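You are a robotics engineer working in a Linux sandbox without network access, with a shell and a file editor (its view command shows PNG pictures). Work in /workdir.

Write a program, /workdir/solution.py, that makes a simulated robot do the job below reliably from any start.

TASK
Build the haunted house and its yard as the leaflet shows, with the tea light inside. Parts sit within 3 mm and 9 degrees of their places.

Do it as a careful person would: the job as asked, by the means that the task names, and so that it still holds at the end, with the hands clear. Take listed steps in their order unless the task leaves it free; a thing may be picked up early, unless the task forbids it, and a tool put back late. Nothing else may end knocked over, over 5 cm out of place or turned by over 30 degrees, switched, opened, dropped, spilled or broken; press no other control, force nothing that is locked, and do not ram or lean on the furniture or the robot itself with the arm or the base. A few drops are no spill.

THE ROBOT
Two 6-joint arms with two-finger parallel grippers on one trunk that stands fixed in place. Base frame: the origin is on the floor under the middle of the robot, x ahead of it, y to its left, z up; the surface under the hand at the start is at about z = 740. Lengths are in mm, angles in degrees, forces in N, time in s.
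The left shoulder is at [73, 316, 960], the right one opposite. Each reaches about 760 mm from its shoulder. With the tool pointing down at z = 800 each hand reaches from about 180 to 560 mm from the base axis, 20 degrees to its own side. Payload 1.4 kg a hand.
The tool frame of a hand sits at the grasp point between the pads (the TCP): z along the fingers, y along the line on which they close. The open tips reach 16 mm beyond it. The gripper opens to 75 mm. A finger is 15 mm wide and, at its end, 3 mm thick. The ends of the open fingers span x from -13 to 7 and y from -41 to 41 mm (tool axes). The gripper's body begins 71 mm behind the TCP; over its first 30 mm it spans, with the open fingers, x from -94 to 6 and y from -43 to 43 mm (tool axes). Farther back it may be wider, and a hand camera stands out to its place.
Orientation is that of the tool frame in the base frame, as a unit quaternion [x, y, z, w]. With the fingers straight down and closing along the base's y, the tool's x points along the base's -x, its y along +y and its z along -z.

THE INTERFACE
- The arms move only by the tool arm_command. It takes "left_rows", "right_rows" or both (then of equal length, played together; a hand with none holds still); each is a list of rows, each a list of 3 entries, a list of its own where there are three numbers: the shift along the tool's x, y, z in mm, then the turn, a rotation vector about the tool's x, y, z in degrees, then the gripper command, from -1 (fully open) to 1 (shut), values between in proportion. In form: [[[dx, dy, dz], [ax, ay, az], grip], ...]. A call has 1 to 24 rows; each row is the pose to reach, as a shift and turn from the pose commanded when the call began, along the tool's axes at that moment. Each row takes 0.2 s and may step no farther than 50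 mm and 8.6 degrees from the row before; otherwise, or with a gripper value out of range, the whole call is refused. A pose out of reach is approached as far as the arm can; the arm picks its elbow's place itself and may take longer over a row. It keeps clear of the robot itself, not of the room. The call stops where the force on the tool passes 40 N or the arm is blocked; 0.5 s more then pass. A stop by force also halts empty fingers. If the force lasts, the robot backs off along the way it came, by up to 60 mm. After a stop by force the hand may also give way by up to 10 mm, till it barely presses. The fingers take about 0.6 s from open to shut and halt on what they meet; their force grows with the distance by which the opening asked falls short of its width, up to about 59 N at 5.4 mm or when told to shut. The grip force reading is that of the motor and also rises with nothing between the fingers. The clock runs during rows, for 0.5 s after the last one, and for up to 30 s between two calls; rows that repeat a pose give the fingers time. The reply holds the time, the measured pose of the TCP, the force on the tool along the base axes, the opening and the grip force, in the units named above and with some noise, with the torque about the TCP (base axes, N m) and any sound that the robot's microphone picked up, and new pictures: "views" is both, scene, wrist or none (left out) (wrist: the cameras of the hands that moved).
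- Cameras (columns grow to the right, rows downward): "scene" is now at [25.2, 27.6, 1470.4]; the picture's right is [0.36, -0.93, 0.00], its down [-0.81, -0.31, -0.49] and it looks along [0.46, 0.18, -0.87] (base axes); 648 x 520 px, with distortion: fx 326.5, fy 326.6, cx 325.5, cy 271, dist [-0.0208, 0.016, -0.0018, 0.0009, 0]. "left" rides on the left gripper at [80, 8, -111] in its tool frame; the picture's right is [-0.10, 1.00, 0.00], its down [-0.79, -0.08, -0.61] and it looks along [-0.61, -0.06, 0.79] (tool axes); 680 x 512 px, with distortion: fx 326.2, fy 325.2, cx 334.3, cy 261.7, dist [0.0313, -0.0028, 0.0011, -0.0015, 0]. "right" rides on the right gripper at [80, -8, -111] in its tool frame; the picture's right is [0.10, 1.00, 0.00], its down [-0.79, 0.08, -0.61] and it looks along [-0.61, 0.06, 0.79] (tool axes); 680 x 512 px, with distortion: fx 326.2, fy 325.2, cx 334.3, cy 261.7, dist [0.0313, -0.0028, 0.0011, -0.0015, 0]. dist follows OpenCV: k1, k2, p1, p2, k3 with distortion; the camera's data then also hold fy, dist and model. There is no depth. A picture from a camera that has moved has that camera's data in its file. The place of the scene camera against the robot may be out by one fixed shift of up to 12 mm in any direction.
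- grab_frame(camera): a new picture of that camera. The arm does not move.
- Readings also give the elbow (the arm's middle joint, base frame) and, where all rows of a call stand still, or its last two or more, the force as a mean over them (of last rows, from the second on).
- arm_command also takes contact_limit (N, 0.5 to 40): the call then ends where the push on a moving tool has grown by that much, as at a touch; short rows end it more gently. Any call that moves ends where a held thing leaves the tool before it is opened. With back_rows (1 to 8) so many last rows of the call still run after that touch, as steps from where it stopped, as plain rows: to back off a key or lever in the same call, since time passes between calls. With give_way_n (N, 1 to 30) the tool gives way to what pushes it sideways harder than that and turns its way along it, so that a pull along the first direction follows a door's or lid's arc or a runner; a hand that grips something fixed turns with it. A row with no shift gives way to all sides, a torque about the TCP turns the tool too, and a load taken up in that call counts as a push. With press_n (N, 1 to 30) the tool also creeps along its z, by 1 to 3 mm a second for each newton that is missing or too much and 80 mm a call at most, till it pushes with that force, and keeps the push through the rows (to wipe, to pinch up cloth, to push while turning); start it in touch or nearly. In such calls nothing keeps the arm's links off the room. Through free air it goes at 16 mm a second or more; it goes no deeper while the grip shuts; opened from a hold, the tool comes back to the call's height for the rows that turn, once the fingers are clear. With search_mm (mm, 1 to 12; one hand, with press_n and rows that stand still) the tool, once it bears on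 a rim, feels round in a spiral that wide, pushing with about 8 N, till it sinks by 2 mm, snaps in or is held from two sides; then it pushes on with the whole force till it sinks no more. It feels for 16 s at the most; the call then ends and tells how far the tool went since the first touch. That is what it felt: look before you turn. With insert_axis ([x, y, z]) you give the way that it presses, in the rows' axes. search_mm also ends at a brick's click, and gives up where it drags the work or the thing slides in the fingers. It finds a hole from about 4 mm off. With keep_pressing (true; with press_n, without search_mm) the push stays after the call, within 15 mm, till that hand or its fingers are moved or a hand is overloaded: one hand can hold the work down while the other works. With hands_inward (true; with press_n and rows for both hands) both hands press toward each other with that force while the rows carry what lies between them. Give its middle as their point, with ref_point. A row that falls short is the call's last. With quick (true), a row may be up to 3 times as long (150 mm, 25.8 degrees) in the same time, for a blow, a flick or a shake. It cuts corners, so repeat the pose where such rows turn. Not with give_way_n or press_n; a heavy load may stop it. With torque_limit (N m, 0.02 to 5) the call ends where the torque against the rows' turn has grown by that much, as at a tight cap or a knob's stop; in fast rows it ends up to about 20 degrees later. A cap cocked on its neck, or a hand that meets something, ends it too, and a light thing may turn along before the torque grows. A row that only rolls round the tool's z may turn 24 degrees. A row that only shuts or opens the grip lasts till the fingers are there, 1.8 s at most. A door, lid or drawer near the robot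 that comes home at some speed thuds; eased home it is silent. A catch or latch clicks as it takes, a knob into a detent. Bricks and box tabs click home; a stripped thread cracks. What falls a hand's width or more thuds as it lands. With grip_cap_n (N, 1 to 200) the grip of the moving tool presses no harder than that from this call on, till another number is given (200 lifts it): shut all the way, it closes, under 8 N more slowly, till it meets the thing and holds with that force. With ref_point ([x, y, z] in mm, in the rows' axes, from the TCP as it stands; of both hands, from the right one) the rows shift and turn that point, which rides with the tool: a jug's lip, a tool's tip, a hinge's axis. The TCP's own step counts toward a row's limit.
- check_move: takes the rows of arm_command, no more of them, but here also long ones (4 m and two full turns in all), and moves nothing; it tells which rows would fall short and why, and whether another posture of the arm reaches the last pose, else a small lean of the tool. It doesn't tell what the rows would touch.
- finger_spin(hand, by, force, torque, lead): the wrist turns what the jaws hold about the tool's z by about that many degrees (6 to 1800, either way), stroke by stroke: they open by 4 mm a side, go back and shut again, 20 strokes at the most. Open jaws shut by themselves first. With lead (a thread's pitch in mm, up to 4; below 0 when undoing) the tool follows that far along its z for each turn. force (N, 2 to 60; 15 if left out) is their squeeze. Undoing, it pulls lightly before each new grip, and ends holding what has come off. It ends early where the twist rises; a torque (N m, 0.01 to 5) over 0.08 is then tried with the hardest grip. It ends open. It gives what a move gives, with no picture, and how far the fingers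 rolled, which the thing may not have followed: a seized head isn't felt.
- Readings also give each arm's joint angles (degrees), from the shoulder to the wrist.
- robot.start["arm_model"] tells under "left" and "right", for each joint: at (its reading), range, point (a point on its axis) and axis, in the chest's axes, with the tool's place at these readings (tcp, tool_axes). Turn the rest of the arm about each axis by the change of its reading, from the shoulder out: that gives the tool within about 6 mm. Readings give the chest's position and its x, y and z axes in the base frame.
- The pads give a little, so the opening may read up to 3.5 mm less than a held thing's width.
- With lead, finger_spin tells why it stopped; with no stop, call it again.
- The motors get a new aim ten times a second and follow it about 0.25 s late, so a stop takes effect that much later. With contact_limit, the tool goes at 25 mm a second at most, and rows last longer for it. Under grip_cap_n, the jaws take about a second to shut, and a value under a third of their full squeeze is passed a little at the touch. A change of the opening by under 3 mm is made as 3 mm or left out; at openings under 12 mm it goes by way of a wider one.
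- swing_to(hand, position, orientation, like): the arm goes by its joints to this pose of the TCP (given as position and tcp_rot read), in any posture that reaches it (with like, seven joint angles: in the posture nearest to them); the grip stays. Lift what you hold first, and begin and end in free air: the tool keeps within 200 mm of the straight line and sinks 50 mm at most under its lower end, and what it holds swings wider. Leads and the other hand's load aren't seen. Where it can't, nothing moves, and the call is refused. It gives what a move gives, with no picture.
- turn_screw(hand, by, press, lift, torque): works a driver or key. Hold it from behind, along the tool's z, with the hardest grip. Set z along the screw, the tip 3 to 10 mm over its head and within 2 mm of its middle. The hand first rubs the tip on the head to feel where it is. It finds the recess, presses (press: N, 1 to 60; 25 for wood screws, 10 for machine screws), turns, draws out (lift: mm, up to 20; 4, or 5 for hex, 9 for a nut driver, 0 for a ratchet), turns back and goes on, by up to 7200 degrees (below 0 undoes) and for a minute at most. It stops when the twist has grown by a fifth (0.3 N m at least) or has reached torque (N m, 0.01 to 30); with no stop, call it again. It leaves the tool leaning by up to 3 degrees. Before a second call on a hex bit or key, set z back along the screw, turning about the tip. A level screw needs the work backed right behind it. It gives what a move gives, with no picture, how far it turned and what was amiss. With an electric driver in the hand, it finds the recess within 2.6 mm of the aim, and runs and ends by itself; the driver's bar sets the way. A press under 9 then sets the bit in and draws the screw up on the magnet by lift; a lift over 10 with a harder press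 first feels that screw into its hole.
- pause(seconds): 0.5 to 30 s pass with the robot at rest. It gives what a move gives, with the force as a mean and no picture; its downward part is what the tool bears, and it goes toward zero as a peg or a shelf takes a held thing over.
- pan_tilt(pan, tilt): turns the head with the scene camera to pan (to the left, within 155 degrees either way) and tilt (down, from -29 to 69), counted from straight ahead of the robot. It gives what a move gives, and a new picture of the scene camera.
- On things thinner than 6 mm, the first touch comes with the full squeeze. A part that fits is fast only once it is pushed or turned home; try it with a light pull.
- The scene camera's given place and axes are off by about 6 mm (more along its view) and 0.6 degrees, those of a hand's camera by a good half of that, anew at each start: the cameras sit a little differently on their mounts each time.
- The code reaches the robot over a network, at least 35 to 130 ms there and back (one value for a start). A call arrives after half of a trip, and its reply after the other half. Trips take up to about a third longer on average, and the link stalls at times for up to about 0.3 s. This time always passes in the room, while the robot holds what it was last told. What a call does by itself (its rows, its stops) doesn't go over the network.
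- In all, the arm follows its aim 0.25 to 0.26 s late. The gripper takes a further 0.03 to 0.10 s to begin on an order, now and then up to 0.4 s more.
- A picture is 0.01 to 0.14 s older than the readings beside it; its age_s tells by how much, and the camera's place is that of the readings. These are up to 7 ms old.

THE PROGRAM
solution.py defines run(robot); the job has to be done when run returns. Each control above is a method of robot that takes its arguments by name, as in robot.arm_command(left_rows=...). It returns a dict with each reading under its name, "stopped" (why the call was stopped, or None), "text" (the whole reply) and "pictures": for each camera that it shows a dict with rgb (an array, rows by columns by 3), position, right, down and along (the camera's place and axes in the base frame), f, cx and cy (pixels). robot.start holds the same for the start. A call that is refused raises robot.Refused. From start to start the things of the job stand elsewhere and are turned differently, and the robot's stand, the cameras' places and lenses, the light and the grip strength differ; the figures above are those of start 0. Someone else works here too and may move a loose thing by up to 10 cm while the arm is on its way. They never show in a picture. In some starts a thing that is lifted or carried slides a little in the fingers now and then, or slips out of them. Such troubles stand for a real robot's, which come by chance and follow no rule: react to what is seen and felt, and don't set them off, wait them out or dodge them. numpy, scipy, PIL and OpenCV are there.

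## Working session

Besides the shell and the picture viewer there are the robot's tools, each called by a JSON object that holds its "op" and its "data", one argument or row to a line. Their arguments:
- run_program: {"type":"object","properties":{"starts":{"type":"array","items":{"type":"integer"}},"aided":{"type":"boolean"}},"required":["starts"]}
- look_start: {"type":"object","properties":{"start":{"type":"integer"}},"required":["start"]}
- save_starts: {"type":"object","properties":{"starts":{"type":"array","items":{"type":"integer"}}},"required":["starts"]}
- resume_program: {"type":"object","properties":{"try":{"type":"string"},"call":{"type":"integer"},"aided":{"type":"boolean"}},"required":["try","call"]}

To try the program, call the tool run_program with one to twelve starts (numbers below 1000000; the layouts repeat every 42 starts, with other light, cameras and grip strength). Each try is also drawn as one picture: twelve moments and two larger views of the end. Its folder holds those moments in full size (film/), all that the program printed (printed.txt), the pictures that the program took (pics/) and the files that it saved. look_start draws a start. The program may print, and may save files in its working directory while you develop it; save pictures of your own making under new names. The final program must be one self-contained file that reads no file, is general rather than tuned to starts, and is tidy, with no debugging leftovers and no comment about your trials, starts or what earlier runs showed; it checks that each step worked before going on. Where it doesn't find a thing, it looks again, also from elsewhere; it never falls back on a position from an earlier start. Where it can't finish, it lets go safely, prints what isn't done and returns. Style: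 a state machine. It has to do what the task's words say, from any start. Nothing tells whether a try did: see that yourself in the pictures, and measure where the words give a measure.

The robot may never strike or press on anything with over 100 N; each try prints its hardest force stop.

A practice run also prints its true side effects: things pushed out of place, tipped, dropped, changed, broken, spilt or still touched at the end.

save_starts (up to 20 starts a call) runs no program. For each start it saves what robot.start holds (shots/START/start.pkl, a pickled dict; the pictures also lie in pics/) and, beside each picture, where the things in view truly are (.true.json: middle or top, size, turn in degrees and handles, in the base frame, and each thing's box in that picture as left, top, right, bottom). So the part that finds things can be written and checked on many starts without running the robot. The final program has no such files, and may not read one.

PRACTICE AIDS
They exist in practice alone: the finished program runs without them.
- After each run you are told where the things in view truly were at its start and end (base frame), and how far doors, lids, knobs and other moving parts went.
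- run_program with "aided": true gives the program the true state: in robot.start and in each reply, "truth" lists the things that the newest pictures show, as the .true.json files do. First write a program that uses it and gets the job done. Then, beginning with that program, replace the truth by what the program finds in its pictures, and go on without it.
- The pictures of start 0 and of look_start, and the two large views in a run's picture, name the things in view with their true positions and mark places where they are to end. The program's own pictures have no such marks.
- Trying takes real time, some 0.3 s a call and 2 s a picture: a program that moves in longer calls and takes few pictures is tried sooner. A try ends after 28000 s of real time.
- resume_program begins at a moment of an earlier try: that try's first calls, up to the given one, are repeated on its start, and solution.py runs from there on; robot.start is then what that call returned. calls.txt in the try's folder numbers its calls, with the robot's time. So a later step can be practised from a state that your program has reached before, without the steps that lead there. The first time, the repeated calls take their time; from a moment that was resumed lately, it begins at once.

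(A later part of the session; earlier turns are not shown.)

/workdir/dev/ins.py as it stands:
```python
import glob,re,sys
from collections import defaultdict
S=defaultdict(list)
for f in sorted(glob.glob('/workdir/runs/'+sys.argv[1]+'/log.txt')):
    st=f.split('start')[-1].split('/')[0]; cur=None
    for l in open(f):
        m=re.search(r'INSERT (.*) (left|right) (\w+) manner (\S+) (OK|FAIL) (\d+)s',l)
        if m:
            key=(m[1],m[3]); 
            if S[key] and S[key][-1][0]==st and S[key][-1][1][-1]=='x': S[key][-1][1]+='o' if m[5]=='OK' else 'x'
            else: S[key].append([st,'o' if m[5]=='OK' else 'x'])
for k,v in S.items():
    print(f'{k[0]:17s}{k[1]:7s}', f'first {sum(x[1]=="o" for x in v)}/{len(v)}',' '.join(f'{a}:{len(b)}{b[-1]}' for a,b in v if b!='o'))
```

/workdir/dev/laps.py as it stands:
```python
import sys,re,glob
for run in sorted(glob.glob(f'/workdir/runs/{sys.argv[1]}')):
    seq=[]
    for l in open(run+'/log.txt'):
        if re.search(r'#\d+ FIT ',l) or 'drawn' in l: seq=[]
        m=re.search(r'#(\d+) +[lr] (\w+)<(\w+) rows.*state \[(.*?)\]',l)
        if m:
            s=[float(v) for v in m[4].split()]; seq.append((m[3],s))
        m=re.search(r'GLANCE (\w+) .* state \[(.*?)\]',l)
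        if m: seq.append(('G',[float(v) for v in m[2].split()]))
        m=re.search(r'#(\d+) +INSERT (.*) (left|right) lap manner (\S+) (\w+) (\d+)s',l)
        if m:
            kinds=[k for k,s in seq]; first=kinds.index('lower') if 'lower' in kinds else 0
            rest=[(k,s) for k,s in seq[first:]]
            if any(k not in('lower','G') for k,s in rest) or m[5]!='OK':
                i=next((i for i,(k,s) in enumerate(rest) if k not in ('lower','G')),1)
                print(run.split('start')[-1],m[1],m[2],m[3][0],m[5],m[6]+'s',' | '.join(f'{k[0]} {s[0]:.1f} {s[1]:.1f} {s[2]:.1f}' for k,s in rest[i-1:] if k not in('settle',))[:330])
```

{"op": "run_program", "data": {
  "starts": [246,247,251,228,233,236,238,242,243,250,212,239]
}}

```text
start 246: the program ran to its end; ended at 1060 s after 595 calls; force stops 0; side effects: none; picture: runs/025_start246/film.png
truly, at the start (base frame, mm): yard base middle [500.0, 108.0, 746.0], turned -89.0 degrees; side wall middle [385.0, 454.0, 783.0], turned -93.0 degrees; side wall middle [379.0, 318.0, 783.0], turned -93.0 degrees; window gable middle [539.0, 311.0, 805.0], turned -93.0 degrees; door gable middle [545.0, 447.0, 805.0], turned -93.0 degrees; chimney ridge middle [320.0, 443.0, 775.0], turned -93.0 degrees; bat cutout middle [314.0, 309.0, 765.0], turned -93.0 degrees; forked tree middle [460.0, 443.0, 800.0], turned -93.0 degrees; tall tree middle [454.0, 323.0, 805.0], turned -93.0 degrees; gravestone cutout middle [472.0, -55.0, 768.0], turned -92.0 degrees; gravestone cutout middle [467.0, -190.0, 768.0], turned -92.0 degrees; ghost cutout middle [469.0, -125.0, 777.0], turned -92.0 degrees; yard pumpkin middle [464.0, -258.0, 770.0], turned -92.0 degrees; picket fence middle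 [540.0, -102.0, 767.0], turned -92.0 degrees; picket fence middle [536.0, -222.0, 767.0], turned -92.0 degrees; roof board middle [318.0, -35.0, 763.0], turned 157.0 degrees
truly, at the end (base frame, mm): yard base middle [384.0, 111.0, 746.0], turned -88.0 degrees; side wall middle [423.0, 190.0, 783.0], turned 2.0 degrees; side wall middle [426.0, 106.0, 783.0], turned 2.0 degrees; window gable middle [467.0, 149.0, 806.0], turned -88.0 degrees; door gable middle [383.0, 146.0, 806.0], turned -88.0 degrees; chimney ridge middle [415.0, 147.0, 875.0], turned 2.0 degrees; bat cutout middle [363.0, 146.0, 880.0], turned -88.0 degrees; forked tree middle [442.0, 39.0, 800.0], turned -88.0 degrees; tall tree middle [442.0, 39.0, 813.0], turned 2.0 degrees; gravestone cutout middle [368.0, 62.0, 768.0], turned -88.0 degrees; gravestone cutout middle [369.0, 18.0, 768.0], turned -88.0 degrees; ghost cutout middle [329.0, 194.0, 777.0], turned -88.0 degrees; yard pumpkin middle [327.0, 86.0, 770.0], turned -88.0 degrees; picket fence middle [285.0, 177.0, 768.0], turned -88.0 degrees; picket fence middle [291.0, 37.0, 768.0], turned -88.0 degrees; roof board middle [426.0, 107.0, 848.0], turned -88.0 degrees
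1060 The haunted house and its yard are built.

start 247: the program ran to its end; ended at 1146 s after 665 calls; force stops 0; side effects: none; picture: runs/025_start247/film.png
truly, at the start (base frame, mm): yard base middle [491.0, 167.0, 746.0], turned -87.0 degrees; side wall middle [388.0, 502.0, 783.0], turned -89.0 degrees; side wall middle [390.0, 366.0, 783.0], turned -89.0 degrees; window gable middle [550.0, 369.0, 805.0], turned -89.0 degrees; door gable middle [548.0, 505.0, 805.0], turned -89.0 degrees; chimney ridge middle [323.0, 488.0, 775.0], turned -89.0 degrees; bat cutout middle [325.0, 353.0, 765.0], turned -89.0 degrees; forked tree middle [463.0, 495.0, 800.0], turned -89.0 degrees; tall tree middle [465.0, 375.0, 805.0], turned -89.0 degrees; gravestone cutout middle [462.0, -17.0, 768.0], turned -93.0 degrees; gravestone cutout middle [455.0, -152.0, 768.0], turned -93.0 degrees; ghost cutout middle [459.0, -87.0, 777.0], turned -93.0 degrees; yard pumpkin middle [452.0, -220.0, 770.0], turned -93.0 degrees; picket fence middle [530.0, -66.0, 767.0], turned -93.0 degrees; picket fence middle [524.0, -186.0, 767.0], turned -93.0 degrees; roof board middle [330.0, -21.0, 763.0], turned 79.0 degrees
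truly, at the end (base frame, mm): yard base middle [435.0, 169.0, 746.0], turned -96.0 degrees; side wall middle [484.0, 241.0, 783.0], turned -6.0 degrees; side wall middle [476.0, 158.0, 783.0], turned -6.0 degrees; window gable middle [522.0, 195.0, 806.0], turned -96.0 degrees; door gable middle [438.0, 204.0, 806.0], turned -96.0 degrees; chimney ridge middle [471.0, 200.0, 875.0], turned -6.0 degrees; bat cutout middle [418.0, 206.0, 880.0], turned -97.0 degrees; forked tree middle [482.0, 90.0, 800.0], turned -96.0 degrees; tall tree middle [482.0, 90.0, 813.0], turned -5.0 degrees; gravestone cutout middle [412.0, 123.0, 768.0], turned -96.0 degrees; gravestone cutout middle [408.0, 79.0, 768.0], turned -96.0 degrees; ghost cutout middle [392.0, 259.0, 777.0], turned 84.0 degrees; yard pumpkin middle [375.0, 153.0, 770.0], turned -96.0 degrees; picket fence middle [346.0, 248.0, 768.0], turned -96.0 degrees; picket fence middle [333.0, 109.0, 768.0], turned -96.0 degrees; roof board middle [476.0, 159.0, 848.0], turned -96.0 degrees
1055 fit: the left fence does not go in
1146 The haunted house and its yard are built.

start 251: the program ran to its end; ended at 1013 s after 564 calls; force stops 0; side effects: none; picture: runs/025_start251/film.png
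truly, at the start (base frame, mm): yard base middle [525.0, 110.0, 746.0], turned -90.0 degrees; side wall middle [422.0, 451.0, 783.0], turned -91.0 degrees; side wall middle [420.0, 315.0, 783.0], turned -91.0 degrees; window gable middle [580.0, 312.0, 805.0], turned -91.0 degrees; door gable middle [582.0, 448.0, 805.0], turned -91.0 degrees; chimney ridge middle [357.0, 439.0, 775.0], turned -91.0 degrees; bat cutout middle [354.0, 304.0, 765.0], turned -91.0 degrees; forked tree middle [497.0, 442.0, 800.0], turned -91.0 degrees; tall tree middle [495.0, 322.0, 805.0], turned -91.0 degrees; gravestone cutout middle [500.0, -69.0, 768.0], turned -92.0 degrees; gravestone cutout middle [496.0, -204.0, 768.0], turned -92.0 degrees; ghost cutout middle [498.0, -139.0, 777.0], turned -92.0 degrees; yard pumpkin middle [494.0, -272.0, 770.0], turned -92.0 degrees; picket fence middle [569.0, -116.0, 767.0], turned -92.0 degrees; picket fence middle [565.0, -236.0, 767.0], turned -92.0 degrees; roof board middle [411.0, -72.0, 763.0], turned 11.0 degrees
truly, at the end (base frame, mm): yard base middle [407.0, 108.0, 746.0], turned -80.0 degrees; side wall middle [435.0, 191.0, 783.0], turned 10.0 degrees; side wall middle [450.0, 108.0, 783.0], turned 10.0 degrees; window gable middle [484.0, 157.0, 806.0], turned -80.0 degrees; door gable middle [401.0, 142.0, 806.0], turned 100.0 degrees; chimney ridge middle [433.0, 148.0, 875.0], turned 10.0 degrees; bat cutout middle [381.0, 139.0, 880.0], turned -80.0 degrees; forked tree middle [474.0, 45.0, 800.0], turned -80.0 degrees; tall tree middle [474.0, 45.0, 813.0], turned 10.0 degrees; gravestone cutout middle [398.0, 57.0, 768.0], turned -80.0 degrees; gravestone cutout middle [406.0, 14.0, 768.0], turned -80.0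 degrees; ghost cutout middle [341.0, 183.0, 777.0], turned -80.0 degrees; yard pumpkin middle [354.0, 76.0, 770.0], turned -80.0 degrees; picket fence middle [301.0, 160.0, 768.0], turned -80.0 degrees; picket fence middle [325.0, 22.0, 768.0], turned -80.0 degrees; roof board middle [449.0, 110.0, 848.0], turned -80.0 degrees
1013 The haunted house and its yard are built.

start 228: the program ran to its end; ended at 1119 s after 604 calls; force stops 0; side effects: none; picture: runs/025_start228/film.png
truly, at the start (base frame, mm): yard base middle [465.0, 15.0, 746.0], turned 10.0 degrees; side wall middle [430.0, 353.0, 783.0], turned -90.0 degrees; side wall middle [430.0, 217.0, 783.0], turned -90.0 degrees; window gable middle [590.0, 217.0, 805.0], turned -90.0 degrees; door gable middle [590.0, 353.0, 805.0], turned -90.0 degrees; chimney ridge middle [365.0, 340.0, 775.0], turned -90.0 degrees; bat cutout middle [365.0, 205.0, 765.0], turned -90.0 degrees; forked tree middle [505.0, 345.0, 800.0], turned -90.0 degrees; tall tree middle [505.0, 225.0, 805.0], turned -90.0 degrees; gravestone cutout middle [521.0, -161.0, 768.0], turned -89.0 degrees; gravestone cutout middle [523.0, -296.0, 768.0], turned -89.0 degrees; ghost cutout middle [522.0, -231.0, 777.0], turned -89.0 degrees; yard pumpkin middle [524.0, -364.0, 770.0], turned -89.0 degrees; picket fence middle [592.0, -205.0, 767.0], turned -89.0 degrees; roof board middle [422.0, -192.0, 763.0], turned -89.0 degrees; roof board middle [423.0, -284.0, 763.0], turned -89.0 degrees
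truly, at the end (base frame, mm): yard base middle [410.0, 16.0, 746.0], turned 10.0 degrees; side wall middle [327.0, 44.0, 783.0], turned 101.0 degrees; side wall middle [409.0, 59.0, 783.0], turned 101.0 degrees; window gable middle [360.0, 93.0, 806.0], turned -169.0 degrees; door gable middle [376.0, 10.0, 806.0], turned 11.0 degrees; chimney ridge middle [370.0, 42.0, 875.0], turned 101.0 degrees; bat cutout middle [380.0, -10.0, 880.0], turned 11.0 degrees; forked tree middle [473.0, 84.0, 800.0], turned 11.0 degrees; tall tree middle [473.0, 84.0, 813.0], turned 101.0 degrees; gravestone cutout middle [460.0, 7.0, 768.0], turned 10.0 degrees; gravestone cutout middle [504.0, 15.0, 768.0], turned 11.0 degrees; ghost cutout middle [336.0, -50.0, 777.0], turned 10.0 degrees; yard pumpkin middle [442.0, -37.0, 770.0], turned 10.0 degrees; picket fence middle [359.0, -91.0, 768.0], turned 10.0 degrees; picket fence middle [594.0, -325.0, 767.0], turned -89.0 degrees; roof board middle [408.0, 58.0, 848.0], turned 11.0 degrees
257 pick: the left rack is not where it was
1050 plan: no way to move the right fence
1050 plan: no way to move the right fence
1050 plan: no way to move the right fence
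1050 plan: no way to move the right fence
1050 plan: no way to move the right fence
1050 plan: no way to move the right fence
1050 plan: no way to move the right fence
1050 plan: no way to move the right fence
1119 Not done: right fence

start 233: the program ran to its end; ended at 1033 s after 592 calls; force stops 0; side effects: none; picture: runs/025_start233/film.png
truly, at the start (base frame, mm): yard base middle [303.0, 15.0, 746.0], turned 94.0 degrees; side wall middle [280.0, 353.0, 783.0], turned -90.0 degrees; side wall middle [280.0, 217.0, 783.0], turned -90.0 degrees; window gable middle [440.0, 217.0, 805.0], turned -90.0 degrees; door gable middle [440.0, 353.0, 805.0], turned -90.0 degrees; chimney ridge middle [215.0, 339.0, 775.0], turned -90.0 degrees; bat cutout middle [215.0, 205.0, 765.0], turned -90.0 degrees; forked tree middle [355.0, 345.0, 800.0], turned -90.0 degrees; tall tree middle [355.0, 225.0, 805.0], turned -90.0 degrees; gravestone cutout middle [375.0, -156.0, 768.0], turned -90.0 degrees; gravestone cutout middle [375.0, -291.0, 768.0], turned -90.0 degrees; ghost cutout middle [375.0, -226.0, 777.0], turned -90.0 degrees; yard pumpkin middle [376.0, -359.0, 770.0], turned -90.0 degrees; picket fence middle [445.0, -201.0, 767.0], turned -90.0 degrees; picket fence middle [445.0, -321.0, 767.0], turned -90.0 degrees; roof board middle [265.0, -135.0, 763.0], turned 141.0 degrees
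truly, at the end (base frame, mm): yard base middle [302.0, 15.0, 746.0], turned 94.0 degrees; side wall middle [265.0, -65.0, 783.0], turned -176.0 degrees; side wall middle [259.0, 19.0, 783.0], turned -176.0 degrees; window gable middle [220.0, -26.0, 806.0], turned 94.0 degrees; door gable middle [304.0, -20.0, 806.0], turned 94.0 degrees; chimney ridge middle [272.0, -22.0, 875.0], turned -176.0 degrees; bat cutout middle [324.0, -18.0, 880.0], turned 94.0 degrees; forked tree middle [241.0, 85.0, 800.0], turned -86.0 degrees; tall tree middle [242.0, 85.0, 813.0], turned -176.0 degrees; gravestone cutout middle [316.0, 64.0, 768.0], turned -86.0 degrees; gravestone cutout middle [313.0, 108.0, 768.0], turned -86.0 degrees; ghost cutout middle [360.0, -66.0, 777.0], turned 94.0 degrees; yard pumpkin middle [358.0, 41.0, 770.0], turned 94.0 degrees; picket fence middle [403.0, -48.0, 768.0], turned 94.0 degrees; picket fence middle [392.0, 92.0, 768.0], turned 94.0 degrees; roof board middle [260.0, 17.0, 848.0], turned 94.0 degrees
1032 The haunted house and its yard are built.

start 236: the program ran to its end; ended at 932 s after 565 calls; force stops 0; side effects: none; picture: runs/025_start236/film.png
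truly, at the start (base frame, mm): yard base middle [425.0, -40.0, 746.0], turned -90.0 degrees; side wall middle [336.0, 313.0, 783.0], turned -94.0 degrees; side wall middle [326.0, 177.0, 783.0], turned -94.0 degrees; window gable middle [486.0, 166.0, 805.0], turned -94.0 degrees; door gable middle [495.0, 301.0, 805.0], turned -94.0 degrees; chimney ridge middle [270.0, 304.0, 775.0], turned -94.0 degrees; bat cutout middle [261.0, 170.0, 765.0], turned -94.0 degrees; forked tree middle [410.0, 300.0, 800.0], turned -94.0 degrees; tall tree middle [402.0, 180.0, 805.0], turned -94.0 degrees; gravestone cutout middle [415.0, -210.0, 768.0], turned -90.0 degrees; gravestone cutout middle [415.0, -345.0, 768.0], turned -90.0 degrees; ghost cutout middle [415.0, -280.0, 777.0], turned -90.0 degrees; yard pumpkin middle [415.0, -413.0, 770.0], turned -90.0 degrees; picket fence middle [485.0, -255.0, 767.0], turned -90.0 degrees; picket fence middle [485.0, -375.0, 767.0], turned -90.0 degrees; roof board middle [320.0, -198.0, 763.0], turned 91.0 degrees
truly, at the end (base frame, mm): yard base middle [425.0, -42.0, 746.0], turned -90.0 degrees; side wall middle [467.0, 35.0, 783.0], turned 0.0 degrees; side wall middle [467.0, -49.0, 783.0], turned 0.0 degrees; window gable middle [509.0, -7.0, 806.0], turned -90.0 degrees; door gable middle [425.0, -7.0, 806.0], turned -90.0 degrees; chimney ridge middle [458.0, -7.0, 875.0], turned 0.0 degrees; bat cutout middle [405.0, -7.0, 880.0], turned -90.0 degrees; forked tree middle [480.0, -116.0, 800.0], turned -90.0 degrees; tall tree middle [480.0, -116.0, 813.0], turned 0.0 degrees; gravestone cutout middle [407.0, -90.0, 768.0], turned -90.0 degrees; gravestone cutout middle [407.0, -134.0, 768.0], turned -90.0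 degrees; ghost cutout middle [373.0, 44.0, 777.0], turned -90.0 degrees; yard pumpkin middle [367.0, -64.0, 770.0], turned -90.0 degrees; picket fence middle [329.0, 29.0, 768.0], turned -90.0 degrees; picket fence middle [329.0, -112.0, 768.0], turned -90.0 degrees; roof board middle [468.0, 33.0, 848.0], turned 90.0 degrees
932 The haunted house and its yard are built.

start 238: the program ran to its end; ended at 1139 s after 679 calls; force stops 0; side effects: none; picture: runs/025_start238/film.png
truly, at the start (base frame, mm): yard base middle [551.0, 17.0, 746.0], turned -96.0 degrees; side wall middle [433.0, 367.0, 783.0], turned -91.0 degrees; side wall middle [431.0, 231.0, 783.0], turned -91.0 degrees; window gable middle [591.0, 230.0, 805.0], turned -91.0 degrees; door gable middle [593.0, 366.0, 805.0], turned -91.0 degrees; chimney ridge middle [368.0, 354.0, 775.0], turned -91.0 degrees; bat cutout middle [366.0, 220.0, 765.0], turned -91.0 degrees; forked tree middle [508.0, 359.0, 800.0], turned -91.0 degrees; tall tree middle [506.0, 239.0, 805.0], turned -91.0 degrees; gravestone cutout middle [514.0, -164.0, 768.0], turned -90.0 degrees; gravestone cutout middle [515.0, -299.0, 768.0], turned -90.0 degrees; ghost cutout middle [514.0, -234.0, 777.0], turned -90.0 degrees; yard pumpkin middle [515.0, -367.0, 770.0], turned -90.0 degrees; picket fence middle [584.0, -209.0, 767.0], turned -90.0 degrees; picket fence middle [585.0, -329.0, 767.0], turned -90.0 degrees; roof board middle [357.0, -172.0, 763.0], turned -80.0 degrees
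truly, at the end (base frame, mm): yard base middle [437.0, 39.0, 746.0], turned -96.0 degrees; side wall middle [486.0, 111.0, 783.0], turned -5.0 degrees; side wall middle [478.0, 27.0, 783.0], turned -6.0 degrees; window gable middle [524.0, 65.0, 806.0], turned -96.0 degrees; door gable middle [440.0, 73.0, 806.0], turned 84.0 degrees; chimney ridge middle [473.0, 70.0, 875.0], turned -6.0 degrees; bat cutout middle [420.0, 75.0, 880.0], turned -95.0 degrees; forked tree middle [484.0, -40.0, 800.0], turned -96.0 degrees; tall tree middle [484.0, -40.0, 813.0], turned -6.0 degrees; gravestone cutout middle [414.0, -7.0, 768.0], turned -96.0 degrees; gravestone cutout middle [410.0, -51.0, 768.0], turned -96.0 degrees; ghost cutout middle [394.0, 128.0, 777.0], turned 84.0 degrees; yard pumpkin middle [377.0, 22.0, 770.0], turned -96.0 degrees; picket fence middle [348.0, 118.0, 768.0], turned -96.0 degrees; picket fence middle [334.0, -22.0, 768.0], turned -96.0 degrees; roof board middle [478.0, 29.0, 848.0], turned -95.0 degrees
1139 The haunted house and its yard are built.

start 242: the program ran to its end; ended at 1033 s after 606 calls; force stops 0; side effects: none; picture: runs/025_start242/film.png
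truly, at the start (base frame, mm): yard base middle [454.0, 108.0, 746.0], turned -91.0 degrees; side wall middle [383.0, 463.0, 783.0], turned -91.0 degrees; side wall middle [381.0, 327.0, 783.0], turned -91.0 degrees; window gable middle [541.0, 325.0, 805.0], turned -91.0 degrees; door gable middle [543.0, 460.0, 805.0], turned -91.0 degrees; chimney ridge middle [318.0, 451.0, 775.0], turned -91.0 degrees; bat cutout middle [315.0, 317.0, 765.0], turned -91.0 degrees; forked tree middle [458.0, 454.0, 800.0], turned -91.0 degrees; tall tree middle [456.0, 334.0, 805.0], turned -91.0 degrees; gravestone cutout middle [441.0, -62.0, 768.0], turned -91.0 degrees; gravestone cutout middle [439.0, -197.0, 768.0], turned -91.0 degrees; ghost cutout middle [440.0, -132.0, 777.0], turned -91.0 degrees; yard pumpkin middle [438.0, -265.0, 770.0], turned -91.0 degrees; picket fence middle [511.0, -108.0, 767.0], turned -91.0 degrees; picket fence middle [509.0, -228.0, 767.0], turned -91.0 degrees; roof board middle [336.0, -53.0, 763.0], turned 5.0 degrees
truly, at the end (base frame, mm): yard base middle [452.0, 109.0, 746.0], turned -91.0 degrees; side wall middle [495.0, 185.0, 783.0], turned -1.0 degrees; side wall middle [494.0, 101.0, 783.0], turned -1.0 degrees; window gable middle [537.0, 142.0, 806.0], turned 89.0 degrees; door gable middle [453.0, 144.0, 806.0], turned -91.0 degrees; chimney ridge middle [485.0, 143.0, 875.0], turned -1.0 degrees; bat cutout middle [433.0, 144.0, 880.0], turned -93.0 degrees; forked tree middle [506.0, 34.0, 800.0], turned -91.0 degrees; tall tree middle [506.0, 34.0, 813.0], turned -1.0 degrees; gravestone cutout middle [434.0, 61.0, 768.0], turned -91.0 degrees; gravestone cutout middle [433.0, 17.0, 768.0], turned -91.0 degrees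; ghost cutout middle [402.0, 195.0, 777.0], turned -91.0 degrees; yard pumpkin middle [394.0, 87.0, 770.0], turned -91.0 degrees; picket fence middle [357.0, 180.0, 768.0], turned -91.0 degrees; picket fence middle [355.0, 40.0, 768.0], turned -91.0 degrees; roof board middle [494.0, 103.0, 848.0], turned -91.0 degrees
1033 The haunted house and its yard are built.

start 243: the program ran to its end; ended at 1077 s after 688 calls; force stops 0; side effects: none; picture: runs/025_start243/film.png
truly, at the start (base frame, mm): yard base middle [488.0, 5.0, 746.0], turned -91.0 degrees; side wall middle [428.0, 352.0, 783.0], turned -88.0 degrees; side wall middle [433.0, 216.0, 783.0], turned -88.0 degrees; window gable middle [593.0, 223.0, 805.0], turned -88.0 degrees; door gable middle [588.0, 359.0, 805.0], turned -88.0 degrees; chimney ridge middle [364.0, 336.0, 775.0], turned -88.0 degrees; bat cutout middle [369.0, 202.0, 765.0], turned -88.0 degrees; forked tree middle [503.0, 347.0, 800.0], turned -88.0 degrees; tall tree middle [508.0, 227.0, 805.0], turned -88.0 degrees; gravestone cutout middle [524.0, -168.0, 768.0], turned -90.0 degrees; gravestone cutout middle [523.0, -303.0, 768.0], turned -90.0 degrees; ghost cutout middle [524.0, -238.0, 777.0], turned -90.0 degrees; yard pumpkin middle [523.0, -371.0, 770.0], turned -90.0 degrees; picket fence middle [594.0, -213.0, 767.0], turned -90.0 degrees; picket fence middle [593.0, -333.0, 767.0], turned -90.0 degrees; roof board middle [401.0, -176.0, 763.0], turned -96.0 degrees
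truly, at the end (base frame, mm): yard base middle [487.0, 4.0, 746.0], turned -91.0 degrees; side wall middle [530.0, 80.0, 783.0], turned -1.0 degrees; side wall middle [529.0, -4.0, 783.0], turned -1.0 degrees; window gable middle [572.0, 38.0, 806.0], turned -91.0 degrees; door gable middle [488.0, 40.0, 806.0], turned 89.0 degrees; chimney ridge middle [520.0, 39.0, 875.0], turned -1.0 degrees; bat cutout middle [468.0, 40.0, 880.0], turned -91.0 degrees; forked tree middle [540.0, -71.0, 800.0], turned -91.0 degrees; tall tree middle [540.0, -71.0, 813.0], turned -1.0 degrees; gravestone cutout middle [468.0, -43.0, 768.0], turned -91.0 degrees; gravestone cutout middle [467.0, -87.0, 768.0], turned -91.0 degrees; ghost cutout middle [437.0, 90.0, 777.0], turned -91.0 degrees; yard pumpkin middle [428.0, -16.0, 770.0], turned -91.0 degrees; picket fence middle [392.0, 76.0, 768.0], turned -91.0 degrees; picket fence middle [593.0, -333.0, 767.0], turned -90.0 degrees; roof board middle [528.0, -2.0, 848.0], turned -91.0 degrees
1022 plan: no way to move the right fence
1022 plan: no way to move the right fence
1022 plan: no way to move the right fence
1022 plan: no way to move the right fence
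1022 plan: no way to move the right fence
1022 plan: no way to move the right fence
1022 plan: no way to move the right fence
1022 plan: no way to move the right fence
1077 Not done: right fence

start 250: the program ran to its end; ended at 1036 s after 623 calls; force stops 0; side effects: none; picture: runs/025_start250/film.png
truly, at the start (base frame, mm): yard base middle [443.0, 22.0, 746.0], turned -91.0 degrees; side wall middle [377.0, 356.0, 783.0], turned -89.0 degrees; side wall middle [380.0, 220.0, 783.0], turned -89.0 degrees; window gable middle [540.0, 223.0, 805.0], turned -89.0 degrees; door gable middle [537.0, 359.0, 805.0], turned -89.0 degrees; chimney ridge middle [312.0, 341.0, 775.0], turned -89.0 degrees; bat cutout middle [315.0, 207.0, 765.0], turned -89.0 degrees; forked tree middle [452.0, 350.0, 800.0], turned -89.0 degrees; tall tree middle [454.0, 230.0, 805.0], turned -89.0 degrees; gravestone cutout middle [465.0, -170.0, 768.0], turned -90.0 degrees; gravestone cutout middle [466.0, -305.0, 768.0], turned -90.0 degrees; ghost cutout middle [466.0, -240.0, 777.0], turned -90.0 degrees; yard pumpkin middle [466.0, -373.0, 770.0], turned -90.0 degrees; picket fence middle [536.0, -215.0, 767.0], turned -90.0 degrees; picket fence middle [536.0, -335.0, 767.0], turned -90.0 degrees; roof board middle [345.0, -176.0, 763.0], turned -56.0 degrees
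truly, at the end (base frame, mm): yard base middle [441.0, 21.0, 746.0], turned -91.0 degrees; side wall middle [485.0, 97.0, 783.0], turned -1.0 degrees; side wall middle [483.0, 13.0, 783.0], turned -1.0 degrees; window gable middle [526.0, 54.0, 806.0], turned -91.0 degrees; door gable middle [442.0, 56.0, 806.0], turned -91.0 degrees; chimney ridge middle [475.0, 55.0, 875.0], turned -2.0 degrees; bat cutout middle [422.0, 57.0, 880.0], turned -92.0 degrees; forked tree middle [495.0, -54.0, 800.0], turned -91.0 degrees; tall tree middle [495.0, -54.0, 813.0], turned -1.0 degrees; gravestone cutout middle [422.0, -27.0, 768.0], turned -91.0 degrees; gravestone cutout middle [421.0, -71.0, 768.0], turned -92.0 degrees; ghost cutout middle [391.0, 107.0, 777.0], turned -91.0 degrees; yard pumpkin middle [383.0, 0.0, 770.0], turned -91.0 degrees; picket fence middle [347.0, 93.0, 768.0], turned -91.0 degrees; picket fence middle [344.0, -47.0, 768.0], turned -91.0 degrees; roof board middle [483.0, 15.0, 848.0], turned -91.0 degrees
1036 The haunted house and its yard are built.

start 212: the program ran to its end; ended at 1127 s after 686 calls; force stops 0; side effects: none; picture: runs/025_start212/film.png
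truly, at the start (base frame, mm): yard base middle [486.0, 149.0, 746.0], turned -90.0 degrees; side wall middle [375.0, 499.0, 783.0], turned -91.0 degrees; side wall middle [373.0, 363.0, 783.0], turned -91.0 degrees; window gable middle [533.0, 361.0, 805.0], turned -91.0 degrees; door gable middle [535.0, 497.0, 805.0], turned -91.0 degrees; chimney ridge middle [310.0, 487.0, 775.0], turned -91.0 degrees; bat cutout middle [308.0, 352.0, 765.0], turned -91.0 degrees; forked tree middle [450.0, 490.0, 800.0], turned -91.0 degrees; tall tree middle [448.0, 370.0, 805.0], turned -91.0 degrees; gravestone cutout middle [439.0, -18.0, 768.0], turned -87.0 degrees; gravestone cutout middle [446.0, -153.0, 768.0], turned -87.0 degrees; ghost cutout middle [443.0, -88.0, 777.0], turned -87.0 degrees; yard pumpkin middle [450.0, -221.0, 770.0], turned -87.0 degrees; picket fence middle [511.0, -59.0, 767.0], turned -87.0 degrees; picket fence middle [518.0, -179.0, 767.0], turned -87.0 degrees; roof board middle [341.0, -53.0, 763.0], turned -87.0 degrees
truly, at the end (base frame, mm): yard base middle [485.0, 150.0, 746.0], turned -90.0 degrees; side wall middle [527.0, 226.0, 783.0], turned 180.0 degrees; side wall middle [527.0, 142.0, 783.0], turned 0.0 degrees; window gable middle [569.0, 184.0, 806.0], turned -90.0 degrees; door gable middle [485.0, 184.0, 806.0], turned -90.0 degrees; chimney ridge middle [517.0, 184.0, 875.0], turned 0.0 degrees; bat cutout middle [465.0, 184.0, 880.0], turned -90.0 degrees; forked tree middle [540.0, 75.0, 800.0], turned -90.0 degrees; tall tree middle [540.0, 75.0, 813.0], turned -179.0 degrees; gravestone cutout middle [467.0, 102.0, 768.0], turned -90.0 degrees; gravestone cutout middle [466.0, 58.0, 768.0], turned -90.0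 degrees; ghost cutout middle [433.0, 234.0, 777.0], turned -90.0 degrees; yard pumpkin middle [427.0, 128.0, 770.0], turned -90.0 degrees; picket fence middle [389.0, 220.0, 768.0], turned -90.0 degrees; picket fence middle [389.0, 80.0, 768.0], turned -90.0 degrees; roof board middle [526.0, 144.0, 848.0], turned -90.0 degrees
1127 The haunted house and its yard are built.

start 239: the program ran to its end; ended at 1304 s after 776 calls; force stops 0; side effects: none; picture: runs/025_start239/film.png
truly, at the start (base frame, mm): yard base middle [491.0, 109.0, 746.0], turned -95.0 degrees; side wall middle [375.0, 459.0, 783.0], turned -91.0 degrees; side wall middle [372.0, 323.0, 783.0], turned -91.0 degrees; window gable middle [532.0, 320.0, 805.0], turned -91.0 degrees; door gable middle [535.0, 456.0, 805.0], turned -91.0 degrees; chimney ridge middle [310.0, 447.0, 775.0], turned -91.0 degrees; bat cutout middle [307.0, 313.0, 765.0], turned -91.0 degrees; forked tree middle [450.0, 449.0, 800.0], turned -91.0 degrees; tall tree middle [447.0, 329.0, 805.0], turned -91.0 degrees; gravestone cutout middle [456.0, -74.0, 768.0], turned -91.0 degrees; gravestone cutout middle [455.0, -209.0, 768.0], turned -91.0 degrees; ghost cutout middle [455.0, -144.0, 777.0], turned -91.0 degrees; yard pumpkin middle [454.0, -277.0, 770.0], turned -91.0 degrees; picket fence middle [526.0, -120.0, 767.0], turned -91.0 degrees; picket fence middle [525.0, -240.0, 767.0], turned -91.0 degrees; roof board middle [300.0, -100.0, 763.0], turned 99.0 degrees
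truly, at the end (base frame, mm): yard base middle [491.0, 110.0, 746.0], turned -95.0 degrees; side wall middle [540.0, 183.0, 783.0], turned 175.0 degrees; side wall middle [532.0, 99.0, 783.0], turned -5.0 degrees; window gable middle [578.0, 137.0, 806.0], turned -95.0 degrees; door gable middle [494.0, 145.0, 806.0], turned 85.0 degrees; chimney ridge middle [527.0, 142.0, 875.0], turned -5.0 degrees; bat cutout middle [474.0, 147.0, 880.0], turned -92.0 degrees; forked tree middle [539.0, 31.0, 800.0], turned -95.0 degrees; tall tree middle [539.0, 31.0, 813.0], turned -5.0 degrees; gravestone cutout middle [469.0, 63.0, 768.0], turned -95.0 degrees; gravestone cutout middle [465.0, 20.0, 768.0], turned -95.0 degrees; ghost cutout middle [447.0, 199.0, 777.0], turned -95.0 degrees; yard pumpkin middle [431.0, 93.0, 770.0], turned -95.0 degrees; picket fence middle [402.0, 188.0, 768.0], turned -95.0 degrees; picket fence middle [389.0, 48.0, 768.0], turned -95.0 degrees; roof board middle [532.0, 101.0, 848.0], turned -95.0 degrees
1304 The haunted house and its yard are built.
```

```bash
cd /workdir/dev; python3 ins.py '025_*'; python3 laps.py '025_*' | cut -c1-260
```

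```text
tea light        flat    first 3/3 
tea light        recess  first 12/12 
left wall        slot    first 12/12 
right wall       slot    first 12/12 
window gable     slot    first 3/3 
window gable     lap     first 12/12 
door gable       lap     first 11/12 228:2o
ridge            lap     first 12/12 
left roof board  pegs    first 11/12 246:2o
right roof board pegs    first 11/12 243:2o
bat              lap     first 12/12 
forked tree      slot    first 19/19 
tall tree        lap     first 12/12 
left gravestone  slot    first 13/13 
right gravestone slot    first 12/12 
pumpkin          slot    first 19/22 212:2o 238:2o 242:2o
ghost            slot    first 17/17 
left fence       slot    first 11/12 247:4o
right fence      slot    first 10/10 
right roof board flat    first 3/3 
left roof board  flat    first 5/5 
ridge            slot    first 1/1 
212 199 window gable l OK 21s G 0.3 -3.2 35.5 | h 0.0 -2.5 34.6 | h -0.4 -0.3 33.4 | l -1.0 0.3 26.3 | l -0.8 0.3 16.7 | l -0.5 0.3 6.4 | l -0.1 0.4 -0.6 | G -0.5 0.3 0.4
212 251 door gable l OK 36s G -0.1 -1.7 35.6 | h -0.8 -2.8 35.3 | h 0.1 -1.1 36.6 | l -0.3 -2.3 34.5 | G -0.2 -2.8 35.4 | h 0.3 -2.2 35.2 | h -0.6 -2.1 35.5 | l 0.7 0.2 28.8 | l 0.3 0.0 19.1 | l 0.1 -0.3 10.3 | l -0.0 0.4 7.2 | G -0.2 -0.5 7.9 | s 0.3 -0.5 -0.
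212 284 ridge l OK 18s G 1.5 0.3 10.7 | h 1.5 1.9 13.2 | h 1.4 0.8 13.1 | l -0.7 0.4 3.1 | l -0.9 1.0 -0.2 | G -0.1 0.3 -0.3
212 368 bat l OK 15s G 0.1 -7.0 7.2 | w -0.1 -4.7 7.9 | l 1.1 -0.6 1.0 | G 0.3 -1.0 1.6
228 146 window gable l OK 19s G -0.1 -0.6 7.7 | s 1.2 -2.4 0.1 | G -0.2 -0.3 -0.0
228 210 door gable l FAIL 66s G 1.0 -1.2 2.7 | s -0.9 0.5 5.9 | l -1.1 -0.3 5.7 | G 1.1 -1.2 2.7 | w -0.8 1.1 5.6 | l -0.5 -0.1 6.0 | G 1.2 -1.4 2.8 | s -0.4 0.4 6.0 | l -0.8 -0.4 5.7 | G 1.3 -1.2 2.8 | w -0.9 1.1 5.8 | l -1.2 -0.0 5.7 | G 1.3 -1.3 2.6 | s -0.
228 216 door gable l OK 3s G 1.0 -1.2 2.7 | s -0.9 0.5 5.9 | l -1.1 -0.3 5.7 | G 1.1 -1.2 2.7 | w -0.8 1.1 5.6 | l -0.5 -0.1 6.0 | G 1.2 -1.4 2.8 | s -0.4 0.4 6.0 | l -0.8 -0.4 5.7 | G 1.3 -1.2 2.8 | w -0.9 1.1 5.8 | l -1.2 -0.0 5.7 | G 1.3 -1.3 2.6 | s -0.9 0
233 223 ridge l OK 16s G -0.9 1.5 12.3 | h -0.5 1.0 13.0 | h -0.1 0.8 13.0 | l 0.4 0.4 4.2 | l -0.6 -0.1 -0.6 | G -0.8 0.1 -0.1
233 373 tall tree l OK 20s G -0.9 -1.7 28.3 | h -0.1 -1.8 31.5 | h -0.9 -0.1 31.1 | l -0.7 0.2 22.1 | l -0.3 0.2 12.0 | l -0.6 -0.1 2.4 | l -0.6 -0.3 0.0 | G -0.8 -0.5 0.4
236 171 door gable l OK 18s G -0.1 -0.6 8.3 | s 1.0 -1.1 0.4 | G -0.4 -0.2 0.8
238 144 window gable l OK 19s G -0.3 -0.6 8.1 | s -1.0 -2.5 -0.3 | G -0.1 -0.4 1.0
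238 180 door gable l OK 19s G 0.4 0.6 7.6 | s 1.4 0.6 -0.0 | G 0.3 0.3 0.5
238 411 tall tree l OK 20s G 1.1 -0.1 44.4 | h -1.6 1.0 46.2 | h 1.3 -0.9 49.1 | l 0.9 -0.1 38.6 | l 0.1 0.3 29.1 | l -0.3 0.2 16.8 | l 0.2 0.4 8.1 | l 0.3 -0.4 0.1 | G 0.6 0.2 -0.4
239 252 door gable l OK 37s G 0.1 3.7 35.9 | h -0.6 3.9 35.9 | h -0.1 2.6 36.5 | l -0.8 2.1 35.7 | G 0.0 2.5 35.8 | h -0.4 3.2 36.3 | h -0.3 2.9 36.7 | l -0.4 2.0 34.6 | G 0.0 2.4 35.8 | w 1.6 -0.3 28.7 | l 0.9 -1.3 20.2 | l -0.3 -0.4 11.4 | l -0.7 -0.7 7.2 | 
239 463 bat l OK 30s G -0.3 -7.8 7.4 | w 0.2 -4.9 7.8 | l 0.2 -5.6 7.0 | G -0.2 -7.6 7.2 | w -0.4 -4.0 8.5 | l 0.1 -5.2 7.2 | G -0.2 -7.1 7.4 | w -1.5 0.2 3.3 | l 0.2 0.3 2.6 | G -0.3 -1.3 2.6 | w -0.4 0.8 0.4 | G -0.6 -0.5 0.3
242 164 window gable l OK 21s G 0.4 -0.0 7.7 | s -0.5 0.3 -0.6 | G 0.8 -0.1 0.0
242 197 door gable l OK 18s G -0.3 -0.5 7.8 | s 0.1 -0.9 0.1 | G -0.5 -0.1 0.4
243 169 window gable l OK 19s G 0.4 -2.2 35.5 | h 0.8 -3.2 35.9 | h 1.2 -2.5 36.0 | l 0.1 -0.3 25.6 | l 0.2 -0.7 15.2 | l 0.6 -0.8 7.7 | l 1.1 -0.2 0.8 | G -0.1 -0.6 0.9
243 206 door gable l OK 19s G 0.0 0.3 7.9 | s 0.4 0.8 -0.2 | G -0.0 0.2 0.3
243 462 tall tree l OK 22s G 3.7 -0.5 29.3 | h -1.5 0.4 29.2 | h -0.4 0.5 32.4 | l -0.3 -0.2 24.7 | l -0.6 0.3 16.1 | l -0.3 0.0 8.6 | l -0.3 0.0 0.7 | G 0.0 -0.0 1.0
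246 165 window gable l OK 17s G -0.4 -0.3 7.5 | s -0.4 -0.4 0.1 | G -0.3 -0.2 -0.5
247 150 window gable l OK 17s G -0.3 0.3 7.0 | s 0.7 0.0 -0.8 | G 0.1 0.0 -0.8
247 185 door gable l OK 20s G -0.2 -0.6 7.6 | s 1.5 -1.6 -0.2 | G -0.1 -0.2 0.2
247 365 tall tree l OK 22s G -0.3 1.0 29.5 | h -1.1 -0.5 30.7 | h -1.2 -0.7 30.7 | l -0.4 -0.0 20.7 | l -0.6 0.1 8.8 | l -0.6 -1.0 0.7 | G -1.0 1.1 0.4
251 150 window gable l OK 24s G -0.5 0.1 34.9 | h -0.1 0.3 38.7 | h 0.2 0.4 36.5 | l -0.4 -0.0 26.6 | l 0.5 0.3 16.3 | l 1.0 -0.0 7.4 | l 0.6 0.4 6.6 | G -0.3 0.0 7.7 | w 1.2 -0.8 0.4 | G 0.1 -0.0 0.8
```

View /workdir/runs/025_start238/film.png

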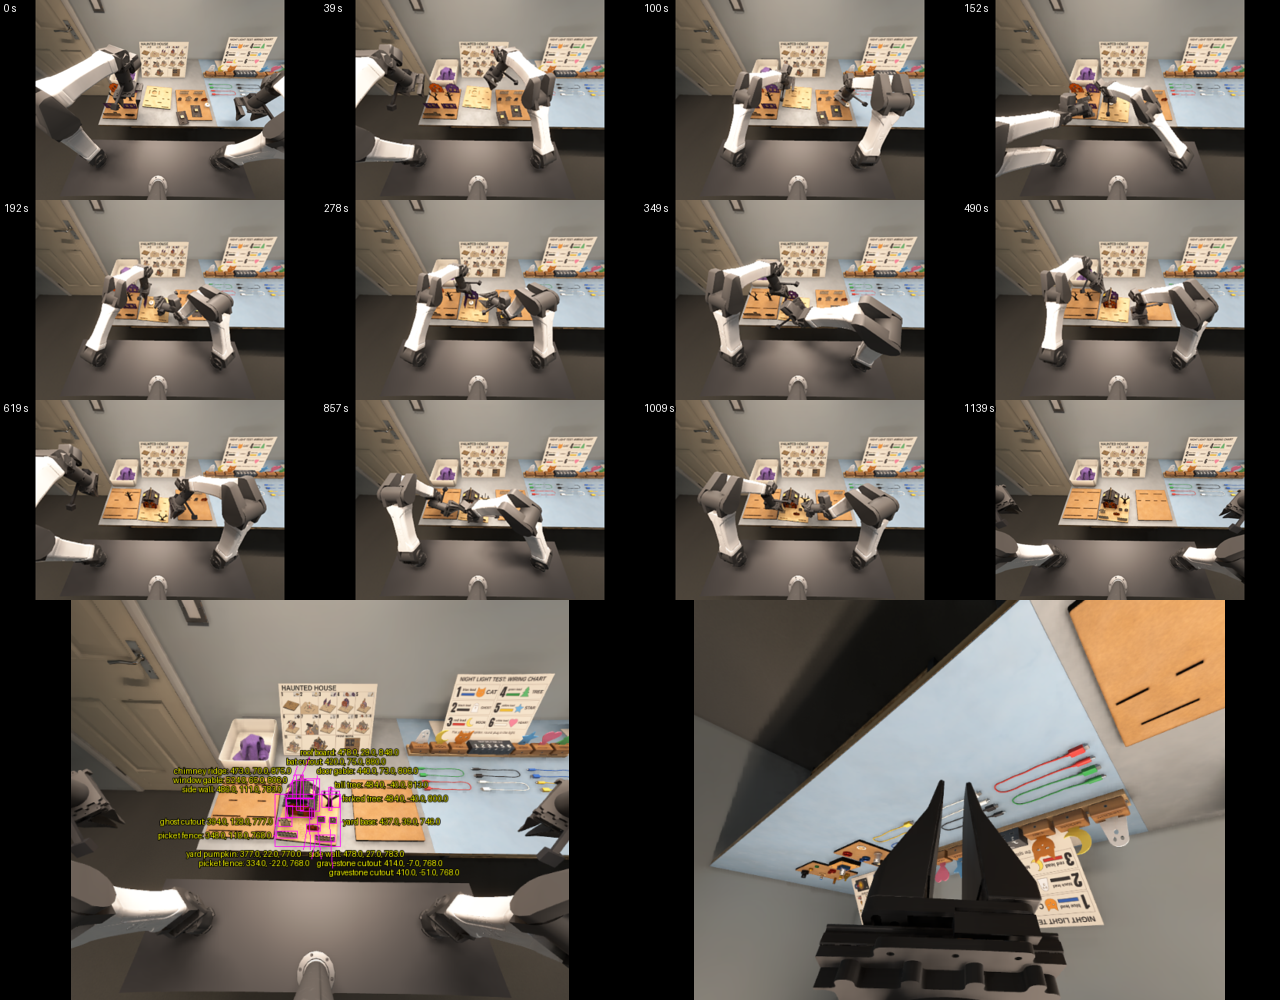

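```bash
cd /workdir/dev; ./lg 025_start212 345 372 -m | cut -c1-190; ./lg 025_start228 180 218 -m | cut -c1-190 | grep -v "slide<lower" | head -50
```

```text
579#346 l slide<take_holdx6 w 20.9
581#348 l jaws<take_holdx2 w 3.3
583#349 l slide<risex5 w 3.3
583#349 drawn bat True shortfall 0.2
583#349 CARRY bat cpu 131
586#350 r travel<parkx16 w 33.9
590#351 l travel<gox13 w 3.3
590#351 FIT bat cpu 131
602#353 r travel<post_watcherx27 w 33.9
604#356 l slide<hoverx2 w 3.3 state [2.3 -1.2 26.5 0.2 0.1 -0.5]
605#357 l slide<settlex2 w 3.3 state [1.4 -2.1 25.8 -0.3 0.1 -0.4]
606#358 l slide<settlex2 w 3.3 state [1.7 -0.6 27.8 -0.0 0.0 -0.2]
607#359 l slide<settlex2 w 3.3 state [1.2 -0.9 27.0 -0.0 0.0 -0.2]
608#360 l slide<lowerx3 w 3.3 state [1.1 -1.3 17.6 -0.2 0.0 -0.1]
610#361 l slide<lowerx3 w 3.3 state [0.7 -3.8 9.3 -0.6 0.0 -0.4]
611#362 l slide<lowerx3 w 3.3 state [0.4 -5.9 6.8 -0.9 -0.0 -0.3]
611#364 GLANCE lower bat aim [0.0 -0.0] read [0.0 -5.7 -16.8] seen [0.1 -7.0 -16.4] state [0.1 -7.0 7.2 -1.0 -0.1 -0.2]
616#365 l follow<wigglex13 w 3.3 state [-0.1 -4.7 7.9 -0.6 0.0 0.6]
617#366 l slide<lowerx4 w 3.3 state [1.1 -0.6 1.0 0.0 -0.3 -0.3]
617#368 GLANCE press_home bat aim [0.0 -0.0] read [1.1 -0.6 -22.7] seen [0.3 -1.0 -22.0] state [0.3 -1.0 1.6 -0.0 -0.4 -0.2]
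617#368 INSERT bat left lap manner 0 OK 15s
617#368 RELEASE bat cpu 140
619#369 l relax<let_gox2 w 3.3
620#370 l jaws<let_gox2 w 13.4
622#371 l slide<withdrawx7 w 13.4
622#371 CHECK bat cpu 140
622#372 offset bat [1.8 0.8]
622#372 PLAN forked tree cpu 141
622#372 hop forked tree left grasp 14 cost 7.4 to stop base [70.0 -96.0]
622#372 PICK forked tree cpu 142
365#182 GLANCE lower door gable aim [0.0 -0.0] read [-0.7 -0.2 -64.3] seen [1.1 -1.2 -67.3] state [1.1 -1.2 2.7 -0.4 -0.1 0.5]
369#183 l follow<wigglex13 w 3.2 state [-0.8 1.1 5.6 0.1 0.2 0.2]
370#186 GLANCE lower door gable aim [0.0 -0.0] read [-0.9 -0.1 -64.0] seen [1.2 -1.4 -67.2] state [1.2 -1.4 2.8 -0.4 -0.2 0.3]
376#187 l follow<sweepx20 w 3.2 state [-0.4 0.4 6.0 0.1 0.2 0.1]
377#190 GLANCE lower door gable aim [0.0 -0.0] read [-0.9 -0.3 -64.3] seen [1.3 -1.2 -67.2] state [1.3 -1.2 2.8 -0.2 -0.2 0.3]
381#191 l follow<wigglex13 w 3.2 state [-0.9 1.1 5.8 0.2 0.2 0.3]
383#194 GLANCE lower door gable aim [0.0 -0.0] read [-1.3 0.1 -64.3] seen [1.3 -1.3 -67.4] state [1.3 -1.3 2.6 -0.3 -0.2 0.5]
388#195 l follow<sweepx20 w 3.2 state [-0.9 0.9 5.6 0.2 0.2 -0.1]
390#198 GLANCE lower door gable aim [0.0 -0.0] read [-1.0 0.4 -64.3] seen [1.3 -1.2 -67.4] state [1.3 -1.2 2.6 -0.3 -0.2 0.4]
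394#199 l follow<wigglex13 w 3.2 state [-0.2 0.9 6.1 0.1 -0.0 0.4]
395#202 GLANCE lower door gable aim [0.0 -0.0] read [-1.1 -0.4 -64.2] seen [1.4 -1.6 -67.4] state [1.4 -1.6 2.6 -0.7 -0.3 0.2]
401#203 l follow<sweepx20 w 3.2 state [-0.8 1.3 5.4 0.3 0.3 0.0]
402#206 GLANCE lower door gable aim [0.0 -0.0] read [-0.6 0.4 -64.3] seen [1.4 -1.3 -67.4] state [1.4 -1.3 2.6 -0.3 -0.3 0.3]
407#207 l follow<wigglex13 w 3.2 state [0.2 1.4 5.8 0.2 0.1 0.4]
408#210 GLANCE lower door gable aim [0.0 -0.0] read [-0.4 0.2 -64.6] seen [1.3 -1.4 -67.3] state [1.3 -1.4 2.7 -0.4 -0.2 0.2]
408#210 INSERT door gable left lap manner 0 FAIL 66s
410#211 l slide<back_outx2 w 3.2 state [-0.4 1.1 8.5 0.1 0.2 -0.1]
414#216 GLANCE press_home door gable aim [0.0 -0.0] read [-0.1 0.3 -70.3] seen [0.2 -0.1 -69.9] state [0.2 -0.1 0.1 0.1 0.1 -0.2]
414#216 INSERT door gable left lap manner 0 OK 3s
414#216 RELEASE door gable cpu 116
416#217 l relax<let_gox2 w 3.2
417#218 l jaws<let_gox2 w 13.0
```

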